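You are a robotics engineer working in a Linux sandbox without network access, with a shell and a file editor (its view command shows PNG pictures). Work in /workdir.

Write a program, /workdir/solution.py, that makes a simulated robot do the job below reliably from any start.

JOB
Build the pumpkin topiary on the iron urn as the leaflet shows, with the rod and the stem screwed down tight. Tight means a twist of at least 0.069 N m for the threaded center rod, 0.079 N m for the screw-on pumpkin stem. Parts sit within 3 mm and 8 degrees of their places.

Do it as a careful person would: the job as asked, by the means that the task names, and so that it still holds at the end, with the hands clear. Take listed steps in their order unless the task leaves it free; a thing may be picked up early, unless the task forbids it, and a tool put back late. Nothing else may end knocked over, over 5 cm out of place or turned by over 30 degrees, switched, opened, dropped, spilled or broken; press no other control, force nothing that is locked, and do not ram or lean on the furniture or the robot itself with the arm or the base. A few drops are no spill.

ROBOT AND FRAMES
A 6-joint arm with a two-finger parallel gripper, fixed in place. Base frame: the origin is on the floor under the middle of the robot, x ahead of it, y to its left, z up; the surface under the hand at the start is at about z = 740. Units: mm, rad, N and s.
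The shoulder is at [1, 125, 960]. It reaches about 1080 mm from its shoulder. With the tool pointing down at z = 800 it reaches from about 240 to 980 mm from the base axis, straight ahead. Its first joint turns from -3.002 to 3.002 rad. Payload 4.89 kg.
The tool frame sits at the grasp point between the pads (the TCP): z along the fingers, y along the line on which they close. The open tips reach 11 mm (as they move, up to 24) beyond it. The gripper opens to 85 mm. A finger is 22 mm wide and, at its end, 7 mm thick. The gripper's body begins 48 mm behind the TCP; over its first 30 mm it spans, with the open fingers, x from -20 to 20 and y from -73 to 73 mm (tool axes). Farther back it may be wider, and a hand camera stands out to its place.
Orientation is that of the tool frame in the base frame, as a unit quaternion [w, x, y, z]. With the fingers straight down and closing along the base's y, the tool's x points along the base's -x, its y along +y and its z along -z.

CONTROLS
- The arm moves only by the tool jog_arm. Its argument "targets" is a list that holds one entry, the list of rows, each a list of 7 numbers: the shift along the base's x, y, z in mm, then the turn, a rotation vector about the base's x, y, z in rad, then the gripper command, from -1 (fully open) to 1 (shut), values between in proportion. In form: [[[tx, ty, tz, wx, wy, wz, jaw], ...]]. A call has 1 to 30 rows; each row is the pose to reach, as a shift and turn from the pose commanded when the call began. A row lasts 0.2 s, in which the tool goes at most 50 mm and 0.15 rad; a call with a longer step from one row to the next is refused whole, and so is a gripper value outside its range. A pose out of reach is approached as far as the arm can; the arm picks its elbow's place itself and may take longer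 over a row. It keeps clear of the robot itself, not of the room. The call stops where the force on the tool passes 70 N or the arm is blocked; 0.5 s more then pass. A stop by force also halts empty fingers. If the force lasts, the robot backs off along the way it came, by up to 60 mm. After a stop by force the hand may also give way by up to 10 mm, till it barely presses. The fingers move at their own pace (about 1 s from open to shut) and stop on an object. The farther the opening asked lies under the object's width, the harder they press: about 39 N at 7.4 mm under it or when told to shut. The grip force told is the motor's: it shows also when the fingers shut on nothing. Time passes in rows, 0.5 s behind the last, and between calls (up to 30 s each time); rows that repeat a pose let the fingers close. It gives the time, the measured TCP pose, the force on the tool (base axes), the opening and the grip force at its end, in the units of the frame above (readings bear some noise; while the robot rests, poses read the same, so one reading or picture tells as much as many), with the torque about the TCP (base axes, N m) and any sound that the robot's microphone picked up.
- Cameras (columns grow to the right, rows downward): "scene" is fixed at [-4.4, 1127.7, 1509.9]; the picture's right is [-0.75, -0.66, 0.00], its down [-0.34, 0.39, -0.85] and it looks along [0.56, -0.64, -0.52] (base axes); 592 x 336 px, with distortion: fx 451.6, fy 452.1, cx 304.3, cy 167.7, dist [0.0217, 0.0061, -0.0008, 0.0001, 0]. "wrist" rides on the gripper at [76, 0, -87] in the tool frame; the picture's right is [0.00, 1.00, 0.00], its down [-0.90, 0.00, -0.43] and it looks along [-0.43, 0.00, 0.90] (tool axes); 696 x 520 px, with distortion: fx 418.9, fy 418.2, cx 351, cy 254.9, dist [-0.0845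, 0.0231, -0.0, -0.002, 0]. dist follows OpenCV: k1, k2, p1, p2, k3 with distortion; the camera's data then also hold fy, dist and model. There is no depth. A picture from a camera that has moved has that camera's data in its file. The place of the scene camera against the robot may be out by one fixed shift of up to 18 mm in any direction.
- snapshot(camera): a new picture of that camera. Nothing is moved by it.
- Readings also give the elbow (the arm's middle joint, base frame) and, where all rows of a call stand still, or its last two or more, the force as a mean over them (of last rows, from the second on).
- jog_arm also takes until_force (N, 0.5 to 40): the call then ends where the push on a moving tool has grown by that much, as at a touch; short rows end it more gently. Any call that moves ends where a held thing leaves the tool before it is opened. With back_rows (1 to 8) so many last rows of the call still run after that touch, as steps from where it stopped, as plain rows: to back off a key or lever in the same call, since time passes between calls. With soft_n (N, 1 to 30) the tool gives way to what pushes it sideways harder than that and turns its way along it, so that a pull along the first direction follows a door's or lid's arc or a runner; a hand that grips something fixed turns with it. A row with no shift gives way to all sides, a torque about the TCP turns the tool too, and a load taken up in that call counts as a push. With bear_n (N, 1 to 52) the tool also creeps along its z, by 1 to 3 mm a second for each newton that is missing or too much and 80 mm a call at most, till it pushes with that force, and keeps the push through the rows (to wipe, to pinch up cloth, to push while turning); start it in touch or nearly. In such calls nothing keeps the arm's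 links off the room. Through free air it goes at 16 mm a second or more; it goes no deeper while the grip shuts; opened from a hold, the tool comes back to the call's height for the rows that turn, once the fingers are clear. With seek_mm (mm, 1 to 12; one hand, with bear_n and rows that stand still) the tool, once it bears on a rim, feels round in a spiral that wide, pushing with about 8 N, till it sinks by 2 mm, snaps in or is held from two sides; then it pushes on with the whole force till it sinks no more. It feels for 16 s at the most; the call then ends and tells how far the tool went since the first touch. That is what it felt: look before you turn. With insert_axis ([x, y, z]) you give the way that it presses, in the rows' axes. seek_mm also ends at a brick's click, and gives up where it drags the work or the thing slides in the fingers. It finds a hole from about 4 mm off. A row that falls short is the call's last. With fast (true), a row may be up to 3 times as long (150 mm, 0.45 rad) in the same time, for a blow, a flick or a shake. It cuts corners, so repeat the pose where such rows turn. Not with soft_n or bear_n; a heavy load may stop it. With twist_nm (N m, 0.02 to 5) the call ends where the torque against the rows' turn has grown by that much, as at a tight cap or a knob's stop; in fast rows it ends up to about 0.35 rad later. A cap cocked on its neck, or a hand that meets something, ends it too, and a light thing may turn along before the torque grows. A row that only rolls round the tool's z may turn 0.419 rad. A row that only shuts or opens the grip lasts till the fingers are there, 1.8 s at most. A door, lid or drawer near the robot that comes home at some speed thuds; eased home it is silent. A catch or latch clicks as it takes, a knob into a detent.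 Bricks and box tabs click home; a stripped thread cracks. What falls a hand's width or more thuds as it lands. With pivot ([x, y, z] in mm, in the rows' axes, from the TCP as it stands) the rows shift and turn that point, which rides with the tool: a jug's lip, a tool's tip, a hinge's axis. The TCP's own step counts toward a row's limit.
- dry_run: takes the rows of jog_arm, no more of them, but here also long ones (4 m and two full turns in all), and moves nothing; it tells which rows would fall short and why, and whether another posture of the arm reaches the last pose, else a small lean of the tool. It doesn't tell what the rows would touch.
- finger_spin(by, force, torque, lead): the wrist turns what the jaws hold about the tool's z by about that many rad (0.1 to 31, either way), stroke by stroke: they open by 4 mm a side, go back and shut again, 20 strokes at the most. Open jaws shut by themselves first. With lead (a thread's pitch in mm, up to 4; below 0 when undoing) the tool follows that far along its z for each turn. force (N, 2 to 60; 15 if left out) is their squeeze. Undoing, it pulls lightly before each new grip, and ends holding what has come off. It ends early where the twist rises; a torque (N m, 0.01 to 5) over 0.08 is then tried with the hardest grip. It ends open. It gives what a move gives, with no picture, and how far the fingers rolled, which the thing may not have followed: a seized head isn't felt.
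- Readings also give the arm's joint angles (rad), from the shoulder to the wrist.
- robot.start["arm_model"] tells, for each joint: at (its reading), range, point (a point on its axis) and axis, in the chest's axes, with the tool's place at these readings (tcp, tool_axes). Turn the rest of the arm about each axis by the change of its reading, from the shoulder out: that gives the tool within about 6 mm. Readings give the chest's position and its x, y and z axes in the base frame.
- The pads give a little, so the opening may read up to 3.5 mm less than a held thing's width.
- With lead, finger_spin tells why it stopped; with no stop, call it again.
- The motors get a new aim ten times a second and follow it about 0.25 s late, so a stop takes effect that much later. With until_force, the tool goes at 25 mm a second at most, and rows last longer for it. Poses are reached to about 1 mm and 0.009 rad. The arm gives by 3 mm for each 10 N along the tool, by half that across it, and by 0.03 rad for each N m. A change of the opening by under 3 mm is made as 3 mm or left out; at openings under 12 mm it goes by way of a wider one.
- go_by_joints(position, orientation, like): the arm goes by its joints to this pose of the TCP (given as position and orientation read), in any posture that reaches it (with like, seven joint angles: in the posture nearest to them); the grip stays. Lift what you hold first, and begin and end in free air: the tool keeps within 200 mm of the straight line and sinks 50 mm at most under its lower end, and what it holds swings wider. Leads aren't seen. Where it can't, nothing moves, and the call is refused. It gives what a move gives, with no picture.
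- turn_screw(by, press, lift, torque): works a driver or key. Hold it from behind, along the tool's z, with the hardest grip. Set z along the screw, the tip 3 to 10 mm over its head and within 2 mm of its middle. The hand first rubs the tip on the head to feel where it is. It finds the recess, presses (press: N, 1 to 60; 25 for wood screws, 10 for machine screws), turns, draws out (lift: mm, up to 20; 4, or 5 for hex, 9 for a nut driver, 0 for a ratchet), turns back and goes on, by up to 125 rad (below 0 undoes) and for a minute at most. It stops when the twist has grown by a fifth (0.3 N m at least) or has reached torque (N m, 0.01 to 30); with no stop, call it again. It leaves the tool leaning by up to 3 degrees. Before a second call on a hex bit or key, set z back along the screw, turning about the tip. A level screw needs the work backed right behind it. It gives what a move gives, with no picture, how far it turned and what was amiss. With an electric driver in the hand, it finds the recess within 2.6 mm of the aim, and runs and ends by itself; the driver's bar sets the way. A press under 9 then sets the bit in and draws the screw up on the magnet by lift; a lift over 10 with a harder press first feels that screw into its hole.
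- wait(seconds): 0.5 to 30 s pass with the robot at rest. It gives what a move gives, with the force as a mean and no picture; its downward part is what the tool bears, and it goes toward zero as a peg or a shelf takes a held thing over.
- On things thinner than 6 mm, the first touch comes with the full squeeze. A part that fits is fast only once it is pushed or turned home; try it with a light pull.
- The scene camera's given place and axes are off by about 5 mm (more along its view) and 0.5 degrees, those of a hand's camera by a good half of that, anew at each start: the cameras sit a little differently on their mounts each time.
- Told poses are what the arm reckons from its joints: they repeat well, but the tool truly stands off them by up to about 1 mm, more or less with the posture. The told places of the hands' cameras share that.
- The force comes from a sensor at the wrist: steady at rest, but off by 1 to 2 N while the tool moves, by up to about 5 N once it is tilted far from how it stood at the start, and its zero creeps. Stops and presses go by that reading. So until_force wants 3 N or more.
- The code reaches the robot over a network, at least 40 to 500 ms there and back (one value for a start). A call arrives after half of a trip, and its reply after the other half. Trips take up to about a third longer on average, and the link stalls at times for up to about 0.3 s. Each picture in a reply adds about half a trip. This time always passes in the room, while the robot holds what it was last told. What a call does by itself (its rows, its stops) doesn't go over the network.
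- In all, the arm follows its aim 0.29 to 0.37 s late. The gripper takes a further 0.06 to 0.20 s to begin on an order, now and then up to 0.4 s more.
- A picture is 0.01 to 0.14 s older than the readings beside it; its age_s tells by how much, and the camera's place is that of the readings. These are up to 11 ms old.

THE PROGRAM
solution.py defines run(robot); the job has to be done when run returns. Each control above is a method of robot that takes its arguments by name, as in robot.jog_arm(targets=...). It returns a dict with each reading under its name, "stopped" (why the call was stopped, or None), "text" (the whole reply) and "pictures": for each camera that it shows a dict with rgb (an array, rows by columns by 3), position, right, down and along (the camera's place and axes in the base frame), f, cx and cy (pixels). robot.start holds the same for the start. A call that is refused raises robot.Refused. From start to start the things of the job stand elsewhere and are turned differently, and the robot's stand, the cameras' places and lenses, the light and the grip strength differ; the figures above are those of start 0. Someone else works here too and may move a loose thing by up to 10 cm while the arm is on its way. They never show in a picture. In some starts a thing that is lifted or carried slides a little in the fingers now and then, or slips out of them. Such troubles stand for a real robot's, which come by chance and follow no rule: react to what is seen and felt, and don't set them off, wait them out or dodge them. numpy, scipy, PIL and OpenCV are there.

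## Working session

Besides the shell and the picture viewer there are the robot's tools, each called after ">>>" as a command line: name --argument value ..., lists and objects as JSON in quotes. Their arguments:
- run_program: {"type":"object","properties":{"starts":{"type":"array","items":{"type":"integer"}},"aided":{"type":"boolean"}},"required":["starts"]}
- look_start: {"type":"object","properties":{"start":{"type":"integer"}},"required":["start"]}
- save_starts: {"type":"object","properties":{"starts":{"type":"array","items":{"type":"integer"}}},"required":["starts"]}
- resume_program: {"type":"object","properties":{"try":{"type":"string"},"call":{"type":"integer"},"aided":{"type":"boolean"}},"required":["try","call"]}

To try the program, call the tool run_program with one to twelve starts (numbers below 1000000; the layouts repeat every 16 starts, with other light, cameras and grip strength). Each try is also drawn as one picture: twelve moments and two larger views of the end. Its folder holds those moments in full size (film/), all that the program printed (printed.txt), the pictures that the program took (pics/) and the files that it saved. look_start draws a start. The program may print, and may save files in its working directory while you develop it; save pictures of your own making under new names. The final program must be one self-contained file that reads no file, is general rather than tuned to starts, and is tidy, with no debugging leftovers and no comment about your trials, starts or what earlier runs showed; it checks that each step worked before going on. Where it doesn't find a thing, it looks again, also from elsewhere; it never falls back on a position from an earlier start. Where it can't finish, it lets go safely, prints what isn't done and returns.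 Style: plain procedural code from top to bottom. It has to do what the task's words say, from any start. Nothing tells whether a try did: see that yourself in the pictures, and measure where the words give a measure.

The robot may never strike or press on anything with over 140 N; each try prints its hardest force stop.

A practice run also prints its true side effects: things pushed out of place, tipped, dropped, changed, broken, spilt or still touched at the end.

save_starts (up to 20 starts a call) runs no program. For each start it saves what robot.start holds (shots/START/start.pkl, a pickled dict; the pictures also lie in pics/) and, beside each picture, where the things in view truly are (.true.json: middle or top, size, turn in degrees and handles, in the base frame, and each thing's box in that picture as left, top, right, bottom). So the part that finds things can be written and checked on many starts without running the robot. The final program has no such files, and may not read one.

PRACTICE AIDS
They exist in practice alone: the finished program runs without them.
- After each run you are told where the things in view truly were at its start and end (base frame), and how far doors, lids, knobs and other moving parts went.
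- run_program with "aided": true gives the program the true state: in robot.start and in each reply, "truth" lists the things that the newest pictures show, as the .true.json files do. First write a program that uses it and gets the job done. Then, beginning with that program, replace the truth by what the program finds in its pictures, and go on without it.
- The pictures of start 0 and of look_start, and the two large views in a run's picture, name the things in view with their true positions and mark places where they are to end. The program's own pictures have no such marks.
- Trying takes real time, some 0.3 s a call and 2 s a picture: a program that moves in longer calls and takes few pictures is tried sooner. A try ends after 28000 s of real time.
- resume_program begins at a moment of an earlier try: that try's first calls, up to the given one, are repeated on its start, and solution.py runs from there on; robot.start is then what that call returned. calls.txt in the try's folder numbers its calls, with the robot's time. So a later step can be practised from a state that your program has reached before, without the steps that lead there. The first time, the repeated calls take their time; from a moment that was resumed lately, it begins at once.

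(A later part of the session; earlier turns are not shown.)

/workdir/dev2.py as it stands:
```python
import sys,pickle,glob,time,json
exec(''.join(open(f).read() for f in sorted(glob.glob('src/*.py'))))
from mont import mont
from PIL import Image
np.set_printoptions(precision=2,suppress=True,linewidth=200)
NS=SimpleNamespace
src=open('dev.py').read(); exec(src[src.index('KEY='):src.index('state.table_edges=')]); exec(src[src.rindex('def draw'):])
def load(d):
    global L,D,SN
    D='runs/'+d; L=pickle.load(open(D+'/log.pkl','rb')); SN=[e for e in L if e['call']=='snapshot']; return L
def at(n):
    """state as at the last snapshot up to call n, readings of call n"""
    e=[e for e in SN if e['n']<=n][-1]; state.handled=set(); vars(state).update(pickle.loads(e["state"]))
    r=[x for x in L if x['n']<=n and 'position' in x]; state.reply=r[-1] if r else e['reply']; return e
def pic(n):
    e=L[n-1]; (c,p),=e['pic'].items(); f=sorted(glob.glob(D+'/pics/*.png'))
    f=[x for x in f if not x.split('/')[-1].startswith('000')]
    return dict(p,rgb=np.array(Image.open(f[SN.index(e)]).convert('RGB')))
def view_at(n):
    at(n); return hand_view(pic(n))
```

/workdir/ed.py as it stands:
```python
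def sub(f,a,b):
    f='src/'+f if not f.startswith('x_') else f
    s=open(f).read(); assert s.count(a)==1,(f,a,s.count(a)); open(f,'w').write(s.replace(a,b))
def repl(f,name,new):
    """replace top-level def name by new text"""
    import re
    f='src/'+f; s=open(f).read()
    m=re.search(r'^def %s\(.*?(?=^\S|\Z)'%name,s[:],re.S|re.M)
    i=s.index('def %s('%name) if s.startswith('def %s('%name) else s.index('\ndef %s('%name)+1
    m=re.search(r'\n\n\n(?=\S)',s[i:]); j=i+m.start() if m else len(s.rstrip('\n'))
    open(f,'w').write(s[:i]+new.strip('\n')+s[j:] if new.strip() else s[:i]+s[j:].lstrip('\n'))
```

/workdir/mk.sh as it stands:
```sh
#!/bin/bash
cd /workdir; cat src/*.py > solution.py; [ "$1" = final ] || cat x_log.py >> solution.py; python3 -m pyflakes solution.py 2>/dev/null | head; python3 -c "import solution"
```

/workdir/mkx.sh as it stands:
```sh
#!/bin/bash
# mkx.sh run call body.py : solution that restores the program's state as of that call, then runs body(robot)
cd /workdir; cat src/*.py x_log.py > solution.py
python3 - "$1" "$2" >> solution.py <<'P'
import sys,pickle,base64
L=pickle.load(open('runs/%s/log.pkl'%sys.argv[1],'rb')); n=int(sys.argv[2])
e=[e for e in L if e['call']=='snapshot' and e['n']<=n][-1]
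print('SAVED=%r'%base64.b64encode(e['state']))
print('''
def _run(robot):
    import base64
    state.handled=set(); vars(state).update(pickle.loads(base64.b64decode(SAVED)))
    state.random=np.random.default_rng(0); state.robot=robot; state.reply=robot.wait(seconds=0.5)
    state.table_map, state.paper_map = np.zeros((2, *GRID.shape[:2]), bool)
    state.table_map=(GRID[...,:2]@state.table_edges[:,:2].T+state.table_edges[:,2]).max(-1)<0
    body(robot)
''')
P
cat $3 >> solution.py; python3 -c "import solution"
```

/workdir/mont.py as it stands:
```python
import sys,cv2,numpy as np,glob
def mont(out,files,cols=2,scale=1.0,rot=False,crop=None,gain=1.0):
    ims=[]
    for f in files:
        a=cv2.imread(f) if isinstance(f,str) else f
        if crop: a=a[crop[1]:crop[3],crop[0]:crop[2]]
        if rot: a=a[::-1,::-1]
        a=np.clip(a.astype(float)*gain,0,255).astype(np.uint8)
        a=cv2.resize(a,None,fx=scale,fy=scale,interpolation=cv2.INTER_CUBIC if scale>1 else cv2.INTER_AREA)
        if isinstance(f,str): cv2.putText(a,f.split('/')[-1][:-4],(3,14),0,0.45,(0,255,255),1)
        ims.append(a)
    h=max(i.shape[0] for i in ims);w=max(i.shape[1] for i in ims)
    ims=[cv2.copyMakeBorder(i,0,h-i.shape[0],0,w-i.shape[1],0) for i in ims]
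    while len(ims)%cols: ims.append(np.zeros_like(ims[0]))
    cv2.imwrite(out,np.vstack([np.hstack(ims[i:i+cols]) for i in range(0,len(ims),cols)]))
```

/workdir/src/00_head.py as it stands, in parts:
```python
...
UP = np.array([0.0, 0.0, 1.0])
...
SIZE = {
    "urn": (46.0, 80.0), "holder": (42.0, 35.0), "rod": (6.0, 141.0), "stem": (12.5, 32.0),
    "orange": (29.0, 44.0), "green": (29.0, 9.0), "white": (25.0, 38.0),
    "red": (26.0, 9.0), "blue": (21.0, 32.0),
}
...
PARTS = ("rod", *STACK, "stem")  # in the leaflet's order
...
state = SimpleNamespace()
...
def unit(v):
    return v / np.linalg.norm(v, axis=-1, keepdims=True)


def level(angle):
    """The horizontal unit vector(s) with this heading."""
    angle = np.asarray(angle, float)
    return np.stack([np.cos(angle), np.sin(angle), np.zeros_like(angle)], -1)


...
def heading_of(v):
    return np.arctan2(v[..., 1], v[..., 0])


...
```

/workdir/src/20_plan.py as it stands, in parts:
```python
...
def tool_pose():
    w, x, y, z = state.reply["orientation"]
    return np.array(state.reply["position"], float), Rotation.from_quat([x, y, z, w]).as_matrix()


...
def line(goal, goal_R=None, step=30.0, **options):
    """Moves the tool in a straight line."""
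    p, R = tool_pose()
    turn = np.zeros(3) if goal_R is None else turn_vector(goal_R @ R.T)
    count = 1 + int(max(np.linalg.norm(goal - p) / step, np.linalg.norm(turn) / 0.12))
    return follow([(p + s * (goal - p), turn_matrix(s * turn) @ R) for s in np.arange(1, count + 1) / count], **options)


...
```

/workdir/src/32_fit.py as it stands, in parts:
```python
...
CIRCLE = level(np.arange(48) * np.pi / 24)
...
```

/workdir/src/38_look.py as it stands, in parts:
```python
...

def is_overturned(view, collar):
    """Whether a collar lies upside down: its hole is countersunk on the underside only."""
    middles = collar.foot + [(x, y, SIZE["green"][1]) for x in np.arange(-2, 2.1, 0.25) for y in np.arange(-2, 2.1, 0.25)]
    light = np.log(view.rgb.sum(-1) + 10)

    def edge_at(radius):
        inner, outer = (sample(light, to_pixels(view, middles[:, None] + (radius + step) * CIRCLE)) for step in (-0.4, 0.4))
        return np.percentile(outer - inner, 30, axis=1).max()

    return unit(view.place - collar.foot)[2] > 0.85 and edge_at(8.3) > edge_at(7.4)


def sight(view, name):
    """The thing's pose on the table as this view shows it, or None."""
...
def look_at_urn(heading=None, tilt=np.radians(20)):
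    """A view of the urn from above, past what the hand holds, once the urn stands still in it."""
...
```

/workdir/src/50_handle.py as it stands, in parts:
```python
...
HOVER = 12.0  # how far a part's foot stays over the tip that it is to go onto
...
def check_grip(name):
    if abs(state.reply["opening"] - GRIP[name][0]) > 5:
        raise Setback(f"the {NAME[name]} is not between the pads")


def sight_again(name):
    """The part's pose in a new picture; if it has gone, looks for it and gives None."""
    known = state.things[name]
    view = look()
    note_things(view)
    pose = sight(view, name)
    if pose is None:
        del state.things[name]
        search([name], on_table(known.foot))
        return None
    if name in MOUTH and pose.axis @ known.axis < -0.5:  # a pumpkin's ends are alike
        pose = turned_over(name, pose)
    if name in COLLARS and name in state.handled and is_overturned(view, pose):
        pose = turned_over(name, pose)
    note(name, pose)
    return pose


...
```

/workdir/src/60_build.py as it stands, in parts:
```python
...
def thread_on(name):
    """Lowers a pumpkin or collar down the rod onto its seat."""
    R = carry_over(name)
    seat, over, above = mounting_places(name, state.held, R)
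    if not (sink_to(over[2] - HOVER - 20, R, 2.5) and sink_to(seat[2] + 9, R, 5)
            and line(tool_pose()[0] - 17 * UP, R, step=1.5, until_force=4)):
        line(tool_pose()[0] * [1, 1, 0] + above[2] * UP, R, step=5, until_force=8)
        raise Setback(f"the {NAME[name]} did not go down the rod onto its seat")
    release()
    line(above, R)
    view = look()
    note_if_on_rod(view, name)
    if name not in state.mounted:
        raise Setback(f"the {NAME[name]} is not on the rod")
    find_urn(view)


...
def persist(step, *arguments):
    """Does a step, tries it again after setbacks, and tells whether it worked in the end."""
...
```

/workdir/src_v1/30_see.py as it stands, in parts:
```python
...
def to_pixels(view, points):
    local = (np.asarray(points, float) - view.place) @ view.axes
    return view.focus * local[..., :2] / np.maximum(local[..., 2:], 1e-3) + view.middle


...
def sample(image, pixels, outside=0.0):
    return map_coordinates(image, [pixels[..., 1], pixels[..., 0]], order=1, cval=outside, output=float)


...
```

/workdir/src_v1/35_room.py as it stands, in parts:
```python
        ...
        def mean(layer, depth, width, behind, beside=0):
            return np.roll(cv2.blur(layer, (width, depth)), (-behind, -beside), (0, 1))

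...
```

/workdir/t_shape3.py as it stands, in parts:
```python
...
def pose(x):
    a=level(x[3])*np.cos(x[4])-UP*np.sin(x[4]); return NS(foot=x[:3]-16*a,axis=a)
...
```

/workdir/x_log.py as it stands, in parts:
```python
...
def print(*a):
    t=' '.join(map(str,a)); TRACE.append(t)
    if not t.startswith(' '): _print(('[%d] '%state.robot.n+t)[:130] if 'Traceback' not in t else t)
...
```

```bash
cd /workdir && cut -c1-200 runs/027_start10/trace.txt
```

```text
  [3] t355 find_urn ((0.2), ([716.47, 516.79, 740.  ]), 'err [-0.53 -0.21  0.  ] tilt 0')
  [6] t359 search (['orange'], ([719.01, 592.22, 740.  ]))
  [9] t364 sight_again ('orange', (([705.89, 587.04, 762.  ]), ([0., 0., 1.]), (0.5595238095238095), 'err [-0.11  1.04 -4.  ] tilt 160'))
      [20] t399 stopped in row 13: TOUCH [580.1, 581.3, 768.2] F [-0.3, 0.1, -0.4] T 0.03
     foot over seat [-136.59   63.23  -71.8 ]
  [22] t402 put_down h75 t-10
  [22] t402 pull_clear orange
  [25] t408 sight_again ('orange', (([575.2, 574.1, 762. ]), ([0., 0., 1.]), (0.9541666666666666), 'err [0.2 1.1 0. ] tilt 180'))
  [25] t408 take ('orange', False, 'h80 t57', 79.6, None)
  [28] t412 sight_again ('orange', (([575.42, 573.77, 762.  ]), ([0., 0., 1.]), (0.9678111587982833), 'err [0.42 0.77 0.  ] tilt 180'))
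      [32] t422 stopped in row 4: the held thing left the tool [574.8, 569.0, 825.8] F [-0.9, -1.8, 0.2] T -0.11
  [32] take raised Setback('the orange pumpkin did not come up')
  [32] mount raised Setback('the orange pumpkin did not come up')
setback: the orange pumpkin did not come up
     foot over seat [-140.8    57.14  -11.4 ]
  [37] t432 find_urn ((1.3), ([716.67, 516.17, 740.  ]), 'err [-0.33 -0.83  0.  ] tilt 0')
  [40] t436 search (['orange'], ([668.57, 574.29, 740.  ]))
  [43] t442 sight_again ('orange', (([656.46, 566.49, 762.  ]), ([0., 0., 1.]), (0.9379562043795621), 'err [ 0.46 -1.51  0.  ] tilt 0'))
      [54] t473 stopped in row 12: TOUCH [580.0, 580.9, 768.3] F [-0.5, 1.1, -0.5] T 0.01
     foot over seat [-135.95   64.23  -72.  ]
  [56] t477 put_down h135 t-10
  [56] t477 pull_clear orange
  [60] t485 sight_again ('orange', (([579.99, 581.35, 762.  ]), ([0., 0., 1.]), (0.9635193133047211), 'err [-0.01  0.35  0.  ] tilt 0'))
  [64] t495 take ('orange', True, 'h80 t57', 57.6, (([-17.91,  -0.  ,  19.21]), ([ 0.84, -0.  , -0.55])))
  [66] t497 find_urn ((1.4), ([716.78, 515.49, 740.  ]), 'err [-0.22 -1.51  0.  ] tilt 0')
  [66] t497 check_hold ((0.9), ([-0.19, -0.23,  0.86]), ([ 0.84, -0.  , -0.55]), 'err [-0.41 -0.35 -0.89] tilt 27')
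  [68] t500 check_hold ((0.1), ([-0.13, -0.19,  0.91]), ([ 0.83, -0.  , -0.55]), 'err [ 0.2   0.51 -1.15] tilt 0')
  [69] t503 carry_over ('orange', 'h65 t56')
      [71] t510 stopped in row 9: TOUCH [715.0, 510.5, 928.1] F [-0.6, 0.0, -0.8] T -0.09
      [72] t512 stopped in row 4: TOUCH [714.7, 510.4, 925.0] F [-0.2, -1.7, -0.7] T 0.02
      [73] t514 stopped in row 7: TOUCH [714.6, 510.6, 916.4] F [-0.3, -0.7, 0.7] T -0.04
      [74] t518 stopped in row 13: TOUCH [715.0, 510.6, 896.8] F [-0.2, -0.5, -0.2] T 0.01
      [75] t520 stopped in row 5: TOUCH [714.5, 510.5, 892.1] F [0.4, 0.1, -0.4] T -0.05
      [76] t522 stopped in row 8: TOUCH [714.9, 510.5, 880.5] F [-0.1, -1.0, -0.1] T 0.0
      [77] t526 stopped in row 10: TOUCH [714.9, 510.6, 864.6] F [-0.2, -0.6, 0.5] T -0.03
      [78] t528 stopped in row 8: TOUCH [715.2, 510.5, 853.9] F [0.6, -1.3, -0.6] T 0.09
      [79] t530 stopped in row 4: TOUCH [714.9, 510.6, 850.7] F [-0.3, -0.7, -0.1] T -0.03
      [80] t532 stopped in row 3: TOUCH [715.4, 510.5, 850.5] F [-0.1, -1.7, 0.1] T 0.05
      [81] t534 stopped in row 4: TOUCH [714.6, 510.6, 852.0] F [-0.4, -1.4, -0.2] T -0.01
      [82] t535 stopped in row 4: TOUCH [715.1, 510.7, 847.8] F [-0.3, -1.1, 0.0] T -0.01
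      [83] t538 stopped in row 8: TOUCH [715.1, 510.5, 853.0] F [-0.5, -0.7, 0.6] T -0.01
      [85] t543 stopped in row 10: TOUCH [714.9, 510.6, 837.4] F [0.7, -1.7, 1.8] T 0.11
     foot over seat [ 0.62  1.44 -0.75]
  [88] t547 find_urn ((1.6), ([717.  , 516.24, 740.  ]), 'err [-0.   -0.76  0.  ] tilt 0')
  [88] t547 mount ('orange', (37.989161216434844), '==========')
```

```bash
cd /workdir && cat > e1.py <<'E'
from ed import *
repl('60_build.py','sink_to','''
def sink_to(z, R, step, spread):
    """Lowers the tool, going on from where it has been pushed aside; where it sticks, feels round that far."""
    stuck_at, offsets = None, []
    for _ in range(30):
        p = tool_pose()[0]
        if p[2] < z + 2 or not line(p + (z - p[2]) * UP, R, step=step, until_force=5):
            return True
        check_grip(state.held.name)
        if stuck_at is None or tool_pose()[0][2] < stuck_at[2] - 2:
            stuck_at = tool_pose()[0]
            push = heading_of(state.reply["contact_force"] - state.held.free_force)
            offsets = [np.zeros(3), *(spread * level(push + np.radians([0, 60, -60, 120, -120, 180])))]
        if not offsets:
            break
        offset = offsets.pop(0)
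        if offset.any():
            line(stuck_at + offset + 3 * UP, R, step=1, until_force=5)
    return False
''')
sub('60_build.py','''    if not (sink_to(over[2] - HOVER - 20, R, 2.5) and sink_to(seat[2] + 9, R, 5)
''','''    state.held.free_force = np.array(state.reply["contact_force"])
    if not (sink_to(over[2] - HOVER - 20, R, 2.5, 2.0) and sink_to(seat[2] + 9, R, 5, 0.7)
''')
E
python3 e1.py; cat > b3.py <<'E'
def body(robot):
    state.handled={'rod','green','red','white'}
    for name in PARTS[:5]: persist(mount,name)
    look_at_urn()
E
./mkx.sh 026_start21 140 b3.py
```

```text
(no output)
```

>>> resume_program --try "026_start21" --call 140 --aided true

```text
start 21: the program ran to its end; ended at 691 s after 187 calls; force stops 0; side effects: none; picture: runs/028_start21/film.png
truly, at the start (base frame, mm): cast iron urn middle [823.0, 343.0, 780.0], turned 171.0 degrees; large orange stacking pumpkin middle [714.0, 529.0, 762.0], turned -99.0 degrees; green leaf collar middle [701.0, 362.0, 744.0], turned -170.0 degrees; medium white stacking pumpkin middle [711.0, 65.0, 759.0], turned -41.0 degrees; red leaf collar middle [638.0, 199.0, 744.0], turned -96.0 degrees; small blue stacking pumpkin middle [728.0, 270.0, 756.0], turned -98.0 degrees; threaded center rod middle [868.0, 174.0, 815.0], turned -91.0 degrees; screw-on pumpkin stem middle [942.0, 240.0, 750.0], turned -77.0 degrees
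truly, at the end (base frame, mm): cast iron urn middle [823.0, 343.0, 780.0], turned 170.0 degrees; large orange stacking pumpkin middle [823.0, 343.0, 834.0], turned -113.0 degrees; green leaf collar middle [823.0, 343.0, 860.0], turned 131.0 degrees; medium white stacking pumpkin middle [824.0, 342.0, 884.0], turned 178.0 degrees; red leaf collar middle [823.0, 342.0, 907.0], turned -68.0 degrees; small blue stacking pumpkin middle [728.0, 270.0, 756.0], turned -98.0 degrees; threaded center rod middle [823.0, 343.0, 882.0], turned -60.0 degrees; screw-on pumpkin stem middle [942.0, 240.0, 750.0], turned -77.0 degrees; rod holder middle [868.0, 174.0, 757.0], turned -91.0 degrees; topiary leaflet middle [1085.0, 335.0, 873.0], turned -91.0 degrees
```

```bash
cd /workdir && cut -c1-170 runs/028_start21/trace.txt | grep -v 'find_urn'
```

```text
  [4] t276 search (['rod'], ([599.3, 440.2, 740. ]))
  [9] t289 sight_again ('rod', (([586.77, 477.61, 746.  ]), ([-0.15, -0.99,  0.  ]), None, 'err [0.77 1.61 0.  ] tilt 90'))
  [13] t297 take ('rod', True, 'h81 t41', 11.6, (([70.83, -0.  , 89.38]), ([-0.75,  0.  , -0.66])))
  [16] t302 check_hold ((2.2), ([-0.73, -0.54, -1.97]), ([-0.78,  0.01, -0.62]), 'err [ 1.37  0.15 -1.61] tilt 31')
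  [18] t305 check_hold ((1.1), ([-1.08, -0.42, -0.89]), ([-0.76,  0.01, -0.65]), 'err [-0.02  0.15 -1.15] tilt 3')
  [19] t308 carry_over ('rod', 'h-105 t-49')
      [21] t312 stopped in row 8: TOUCH [818.2, 322.2, 928.1] F [-3.4, -0.8, -3.7] T -0.23
      [22] t313 stopped in row 6: TOUCH [817.8, 322.2, 928.1] F [-2.6, -0.1, -2.9] T -0.25
      [23] t315 stopped in row 5: TOUCH [818.0, 322.4, 928.4] F [-1.9, -0.4, -3.3] T -0.17
     foot over seat [-0.24 -0.96  5.54]
  [27] t321 choose_stroke [  0.   0. 330.]
      [82] t502 stopped in row 11: the torque grew by the amount asked [823.5, 342.8, 927.4] F [-0.5, 0.7, 0.0] T -0.07
  [88] t508 creep ((37.73), 0.02, (0.12333333333333334))
  [90] t511 mount ('rod', (37.88906553283058), '==========')
  [94] t519 sight_again ('orange', (([714.99, 528.32, 762.  ]), ([0., 0., 1.]), (0.9688796680497925), 'err [ 0.99 -0.68  0.  ] tilt 0'))
  [98] t527 take ('orange', True, 'h-15 t57', 57.3, (([-18.14,   0.  ,  18.33]), ([ 0.84, -0.  , -0.54])))
  [100] t529 check_hold ((0.2), ([0.07, 0.14, 0.14]), ([ 0.84,  0.  , -0.55]), 'err [ 0.43 -0.86 -0.31] tilt 27')
  [102] t531 check_hold ((0.7), ([0.22, 0.01, 0.83]), ([ 0.83,  0.  , -0.56]), 'err [ 0.52 -0.74  0.02] tilt 0')
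  [103] t533 carry_over ('orange', 'h-30 t56')
      [107] t546 stopped in row 10: TOUCH [818.4, 345.2, 837.5] F [1.3, -2.5, 3.1] T 0.3
     foot over seat [ 0.85 -0.77 -0.03]
  [110] t549 mount ('orange', (37.88906553283058), '==========')
  [113] t554 sight_again ('green', (([522.43, 271.88, 744.5 ]), ([-0., -0., -1.]), None, 'err [-0.57 -0.12  0.5 ] tilt 180'))
  [113] t554 take ('green', False, 'h-80 t41', 80.4, None)
  [116] t558 sight_again ('green', (([522.68, 271.84, 744.5 ]), ([-0., -0., -1.]), None, 'err [-0.32 -0.16  0.5 ] tilt 180'))
  [120] t565 take ('green', True, 'h-85 t57', 57.5, (([-7.94,  0.  , 11.69]), ([-0.84, -0.  ,  0.54])))
      [124] t578 stopped in row 12: TOUCH [530.3, 327.9, 769.2] F [1.0, 0.1, 3.2] T -0.04
     foot over seat [-289.25  -28.38  -88.41]
  [126] t581 put_down h105 t-49
  [130] t588 sight_again ('green', (([526.2 , 342.13, 744.5 ]), ([0., 0., 1.]), (0.9719626168224299), 'err [ 0.2  -0.87  0.5 ] tilt 0'))
  [130] t588 take ('green', False, 'h-95 t41', 79.9, None)
  [133] t591 sight_again ('green', (([526.22, 342.57, 744.5 ]), ([0., 0., 1.]), (1.0), 'err [ 0.22 -0.43  0.5 ] tilt 0'))
  [137] t599 take ('green', True, 'h-90 t41', 57.3, (([-12.09,   0.  ,  20.52]), ([ 0.66, -0.  , -0.75])))
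  [139] t601 check_hold ((1.1), ([-0.77,  0.29,  0.68]), ([ 0.66, -0.  , -0.75]), 'err [ 0.31  0.06 -1.08] tilt 12')
  [141] t603 check_hold ((0.1), ([-0.71,  0.29,  0.66]), ([ 0.66, -0.  , -0.75]), 'err [ 0.02 -0.33 -1.26] tilt 0')
  [142] t605 carry_over ('green', 'h-40 t41')
      [145] t615 stopped in row 10: TOUCH [819.6, 345.7, 879.3] F [0.6, -1.2, 3.9] T 0.15
     foot over seat [ 0.06 -0.33 -1.05]
  [148] t619 mount ('green', (37.88906553283058), '==========')
  [151] t624 sight_again ('white', (([619.19, 268.54, 765.  ]), ([ 0.87, -0.49,  0.  ]), (0.9825581395348837), 'err [-1.81 -0.46  0.  ] tilt 90'))
  [155] t632 take ('white', True, 'h-30 t-42', 49.6, (([-14.32,   0.  ,  20.76]), ([ 0.74,  0.  , -0.67])))
  [158] t640 check_hold ((0.6), ([0.6 , 0.12, 0.02]), ([ 0.75,  0.  , -0.67]), 'err [ 0.78  0.28 -1.14] tilt 18')
  [160] t642 check_hold ((0.2), ([0.51, 0.2 , 0.2 ]), ([ 0.75,  0.  , -0.67]), 'err [ 0.14 -0.01 -1.36] tilt 0')
  [161] t644 carry_over ('white', 'h105 t48')
      [164] t654 stopped in row 10: TOUCH [825.6, 336.0, 888.0] F [-3.2, 1.9, -2.9] T -0.29
     foot over seat [ 0.65  0.34 -1.26]
  [167] t658 mount ('white', (37.88906553283058), '==========')
  [170] t662 sight_again ('red', (([592.51, 160.66, 744.5 ]), ([0., 0., 1.]), (1.0), 'err [ 0.51 -0.34  0.5 ] tilt 180'))
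  [174] t670 take ('red', True, 'h175 t41', 51.9, (([-12.63,   0.  ,  22.81]), ([ 0.66, -0.  , -0.75])))
  [176] t674 check_hold ((0.5), ([0.46, 0.2 , 0.03]), ([ 0.66, -0.  , -0.76]), 'err [0.77 0.2  0.36] tilt 169')
  [178] t676 check_hold ((0.2), ([0.31, 0.15, 0.06]), ([ 0.66, -0.  , -0.76]), 'err [ 0.08 -0.08  0.04] tilt 180')
  [179] t678 carry_over ('red', 'h90 t41')
      [182] t686 stopped in row 10: TOUCH [822.9, 336.3, 928.5] F [-1.8, -0.1, -2.5] T -0.16
     foot over seat [-0.24  0.18  0.15]
  [185] t689 mount ('red', (37.88906553283058), '==========')
```

```bash
cd /workdir && cat > t3.py <<'E'
exec(open('dev2.py').read())
ims=[]
def prof(view,pose):
    shifts=np.array([(x,y,9) for x in np.arange(-2,2.1,0.25) for y in np.arange(-2,2.1,0.25)])
    rad=np.arange(6.2,9.9,0.3)
    out=[]
    for g in (np.log(view.rgb.sum(-1)+10),np.log(view.rgb.max(-1)+5)):
        f=lambda r: sample(g,to_pixels(view,pose.foot+shifts[:,None,None]+r[:,None,None]*CIRCLE))
        d=f(rad+0.4)-f(rad-0.4)
        out.append((100*np.percentile(d,30,axis=-1).max(0)).round().astype(int))
    xy=np.stack(np.meshgrid(*[np.arange(-12,12,0.1)]*2,[9]),-1)[:,:,0]+pose.foot
    im=np.stack([sample(view.rgb[...,c],to_pixels(view,xy)) for c in (2,1,0)],-1); ims.append(np.clip(im*1.5,0,255).astype(np.uint8))
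    return out
load('028_start21')
print(sorted(glob.glob(D+'/pics/*.png'))[:3],len(glob.glob(D+'/pics/*.png')),len(SN))
for n,name in ((113,'green'),(116,'green'),(130,'green'),(170,'red')):
    v=view_at(n); p=sight(v,name); dist=np.linalg.norm(p.foot-v.place); print(dist,(v.place-p.foot)[2]/dist,*prof(v,p))
mont('v/a.png',ims,4,1.3)
E
python3 t3.py
```

```text
['runs/028_start21/pics/171_wrist.png', 'runs/028_start21/pics/173_scene.png', 'runs/028_start21/pics/175_wrist.png'] 27 26Traceback (most recent call last):
  File "/workdir/t3.py", line 17, in <module>
    v=view_at(n); p=sight(v,name); dist=np.linalg.norm(p.foot-v.place); print(dist,(v.place-p.foot)[2]/dist,*prof(v,p))
                                                       ^^^^^^
AttributeError: 'NoneType' object has no attribute 'foot'
```

View /workdir/v/a.png

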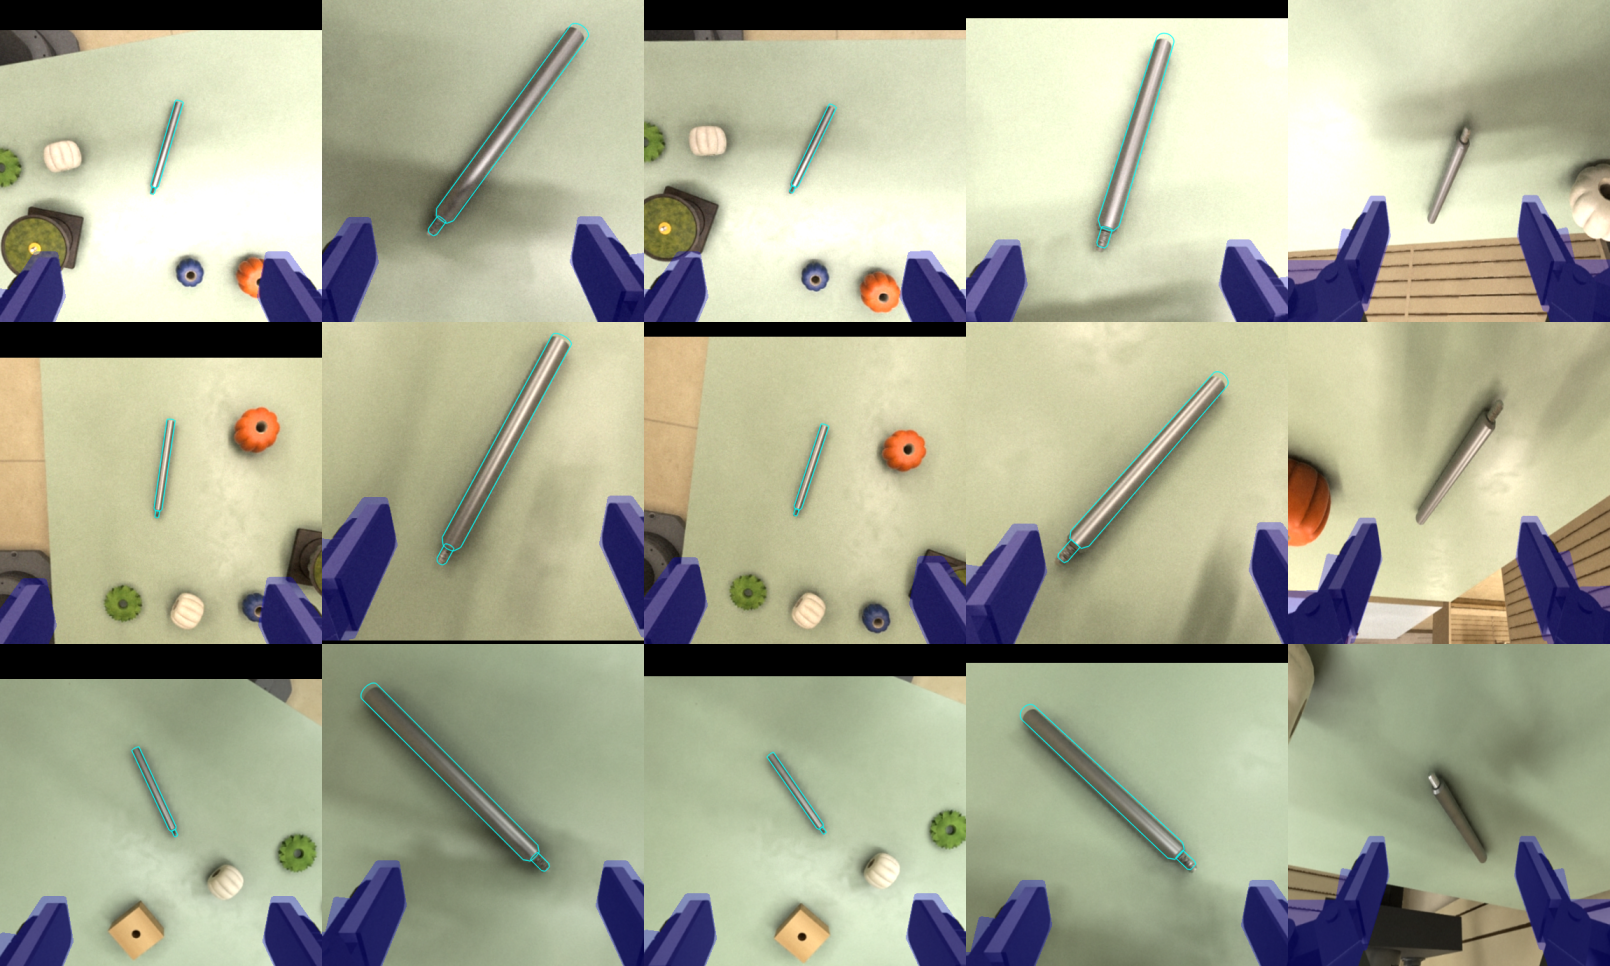

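```bash
cd /workdir && sed -i 's/f\[SN.index(e)\]/f[SN.index(e)-len(SN)]/' dev2.py && python3 t3.py
```

```text
['runs/028_start21/pics/171_wrist.png', 'runs/028_start21/pics/173_scene.png', 'runs/028_start21/pics/175_wrist.png'] 27 26
192.926585357786 0.999870609298283 [ 0  1  5  9 11 12 19 20 16  5  2  1  1] [ 4  9 13 15 16 16 17 18 15  6  2  2  1]
190.27070492324367 0.984325951173431 [ 2  2 11 15 18 13 19 22 15  6  2  1  1] [ 2  9 18 20 18 15 17 19 14  5  1  1  1]
195.83219292793626 0.9870196134693406 [ 8 17 19 16 15 13 10  6  6  4  3  3  3] [18 25 24 20 18 14 11  7  5  5  3  2  3]
194.32299345495494 0.9998530705985452 [13 14 15 14 14 13 13 12  7  3  3  3  2] [46 39 28 32 28 23 16 11  7  4  3  2  2]
```

View /workdir/v/a.png

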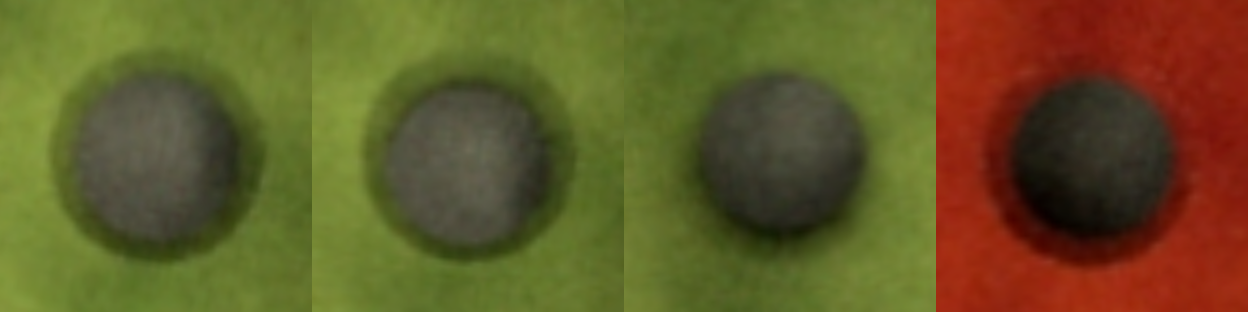

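```bash
cd /workdir && cat > t3.py <<'E'
exec(open('dev2.py').read())
import os
def strip(view,pose):
    xy=np.stack(np.meshgrid(*[np.arange(-14,14.01,0.2)]*2,[9]),-1)[:,:,0]+pose.foot
    return np.stack([sample(view.rgb[...,c],to_pixels(view,xy)) for c in (0,1,2)],-1)
S=[]
for d in ['026_start4','026_start21','026_start38','028_start21']+[x[5:] for x in sorted(glob.glob('runs/021*'))]:
    load(d); drops=[e['n'] for e in SN if e['stack'][-2]=='drop']
    for e in SN:
        n=e['n']
        if e['stack'][-2] not in('views','take','sight_again') and e['stack'][-1]!='take' and 'take' not in e['stack']: continue
        v=view_at(n)
        for name,k in (('green',0),('red',1)):
            if name in state.mounted: continue
            p=sight(v,name)
            if p is None: continue
            dist=np.linalg.norm(p.foot-v.place); steep=(v.place-p.foot)[2]/dist
            flip=n>drops[k] if drops else (d[:3]=='028' and (name=='red' or n<120))
            if dist<215 and steep>0.85: S.append((d,n,name,flip,dist,steep,NS(rgb=v.rgb,place=v.place,axes=v.axes,focus=v.focus,middle=v.middle),p.foot))
pickle.dump(S,open('v/flips.pkl','wb')); print(len(S))
E
python3 t3.py; cat > t4.py <<'E'
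exec(open('dev2.py').read())
S=pickle.load(open('v/flips.pkl','rb'))
def m(view,foot):
    middles=foot+[(x,y,9) for x in np.arange(-2,2.1,0.25) for y in np.arange(-2,2.1,0.25)]
    light=np.log(view.rgb.max(-1)+5)
    ring=lambda r: sample(light,to_pixels(view,middles[:,None]+r*CIRCLE))
    # sharp outer shoulder: rises up to 8.8 and flat beyond
    a,b,c,d=ring(7.2),ring(7.9),ring(8.7),ring(9.5)
    ridge=(c-b)-np.maximum(np.maximum(b-a,d-c),0)
    return [np.clip(ridge,-0.03,0.08).mean(1).max(), np.percentile(ridge,60,axis=1).max(), np.clip((c-b)-2*np.maximum(d-c,0),0,0.08).mean(1).max(), (ridge>0.03).mean(1).max()]
r=np.array([m(s[6],s[7]) for s in S]); f=np.array([s[3] for s in S])
np.set_printoptions(precision=3)
for k in range(r.shape[1]): print('up',np.sort(r[~f,k])[-8:],'flip',np.sort(r[f,k])[:8])
print(f.sum(),(~f).sum())
E
python3 t4.py
```

```text
60
up [0.013 0.013 0.015 0.015 0.015 0.016 0.018 0.018] flip [0.038 0.046 0.048 0.048 0.05  0.054 0.058 0.068]
up [0.012 0.012 0.02  0.02  0.021 0.023 0.025 0.026] flip [0.099 0.103 0.106 0.123 0.136 0.139 0.14  0.152]
up [0.046 0.046 0.046 0.047 0.047 0.047 0.049 0.051] flip [0.06  0.067 0.067 0.068 0.072 0.073 0.075 0.076]
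up [0.354 0.354 0.354 0.354 0.354 0.375 0.375 0.375] flip [0.667 0.667 0.688 0.708 0.75  0.75  0.833 0.917]
16 44
```

```bash
cd /workdir && cat > e1.py <<'E'
from ed import *
repl('38_look.py','is_overturned','''
def is_overturned(view, name, pose):
    """Whether a collar lies upside down: its hole has a countersink, with a sharp rim, on the underside only."""
    shifts = np.arange(-2, 2.1, 0.25)
    middles = pose.foot + [(x, y, SIZE[name][1]) for x in shifts for y in shifts]
    light = np.log(view.rgb.max(-1) + 5)
    rings = [sample(light, to_pixels(view, middles[:, None] + radius * CIRCLE)) for radius in (7.2, 7.9, 8.7, 9.5)]
    inner, rim, outer = np.diff(rings, axis=0)
    sharpness = np.percentile(rim - np.maximum(np.maximum(inner, outer), 0), 60, axis=1).max()
    return unit(view.place - pose.foot)[2] > 0.8 and sharpness > 0.055
''')
sub('50_handle.py','is_overturned(view, pose)','is_overturned(view, name, pose)')
E
python3 e1.py; ./mk.sh; cat > t_sum.py <<'E'
import sys,pickle,glob,re,numpy as np
Z={'orange':834,'green':860,'white':884,'red leaf':907,'blue':928,'stem':960,'threaded':882}
for d in sorted(glob.glob('runs/%s_*'%sys.argv[1]),key=lambda s:int(s.split('start')[1])):
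    L=pickle.load(open(d+'/log.pkl','rb')); tr=open(d+'/trace.txt').read()
    T={}
    for e in L:
        for t in e.get('truth') or []: T[t['name']]=t
    u=[t for n,t in T.items() if 'urn' in n]
    s=''
    if u:
        u=u[0]
        for k,z in Z.items():
            t=[t for n,t in T.items() if k in n][0]; off=np.linalg.norm(np.subtract(t['centre'],[*u['centre'][:2],z]))
            if off>2.3 or t['tilt']>3: s+=' %s:off%.0f,tilt%d'%(k,off,t['tilt'])
    cr=[float(x) for x in re.findall(r'creep \(.*\(([-\d.e]+)\)\)',tr)]
    tu=re.findall(r"mount \('(?:rod|stem)', \(([\d.]+)",tr)
    print(d[5:],'t%.0f'%max(e.get('t',0) for e in L),'touch',tr.count('TOUCH'),'turned',['%.1f'%float(x) for x in tu],'creep',' '.join('%.2f'%c for c in cr if c>0.04),'| free',sum(c<=0.04 for c in cr),'putdown',tr.count('put_down h'),s)
E
```

```text
(no output)
```

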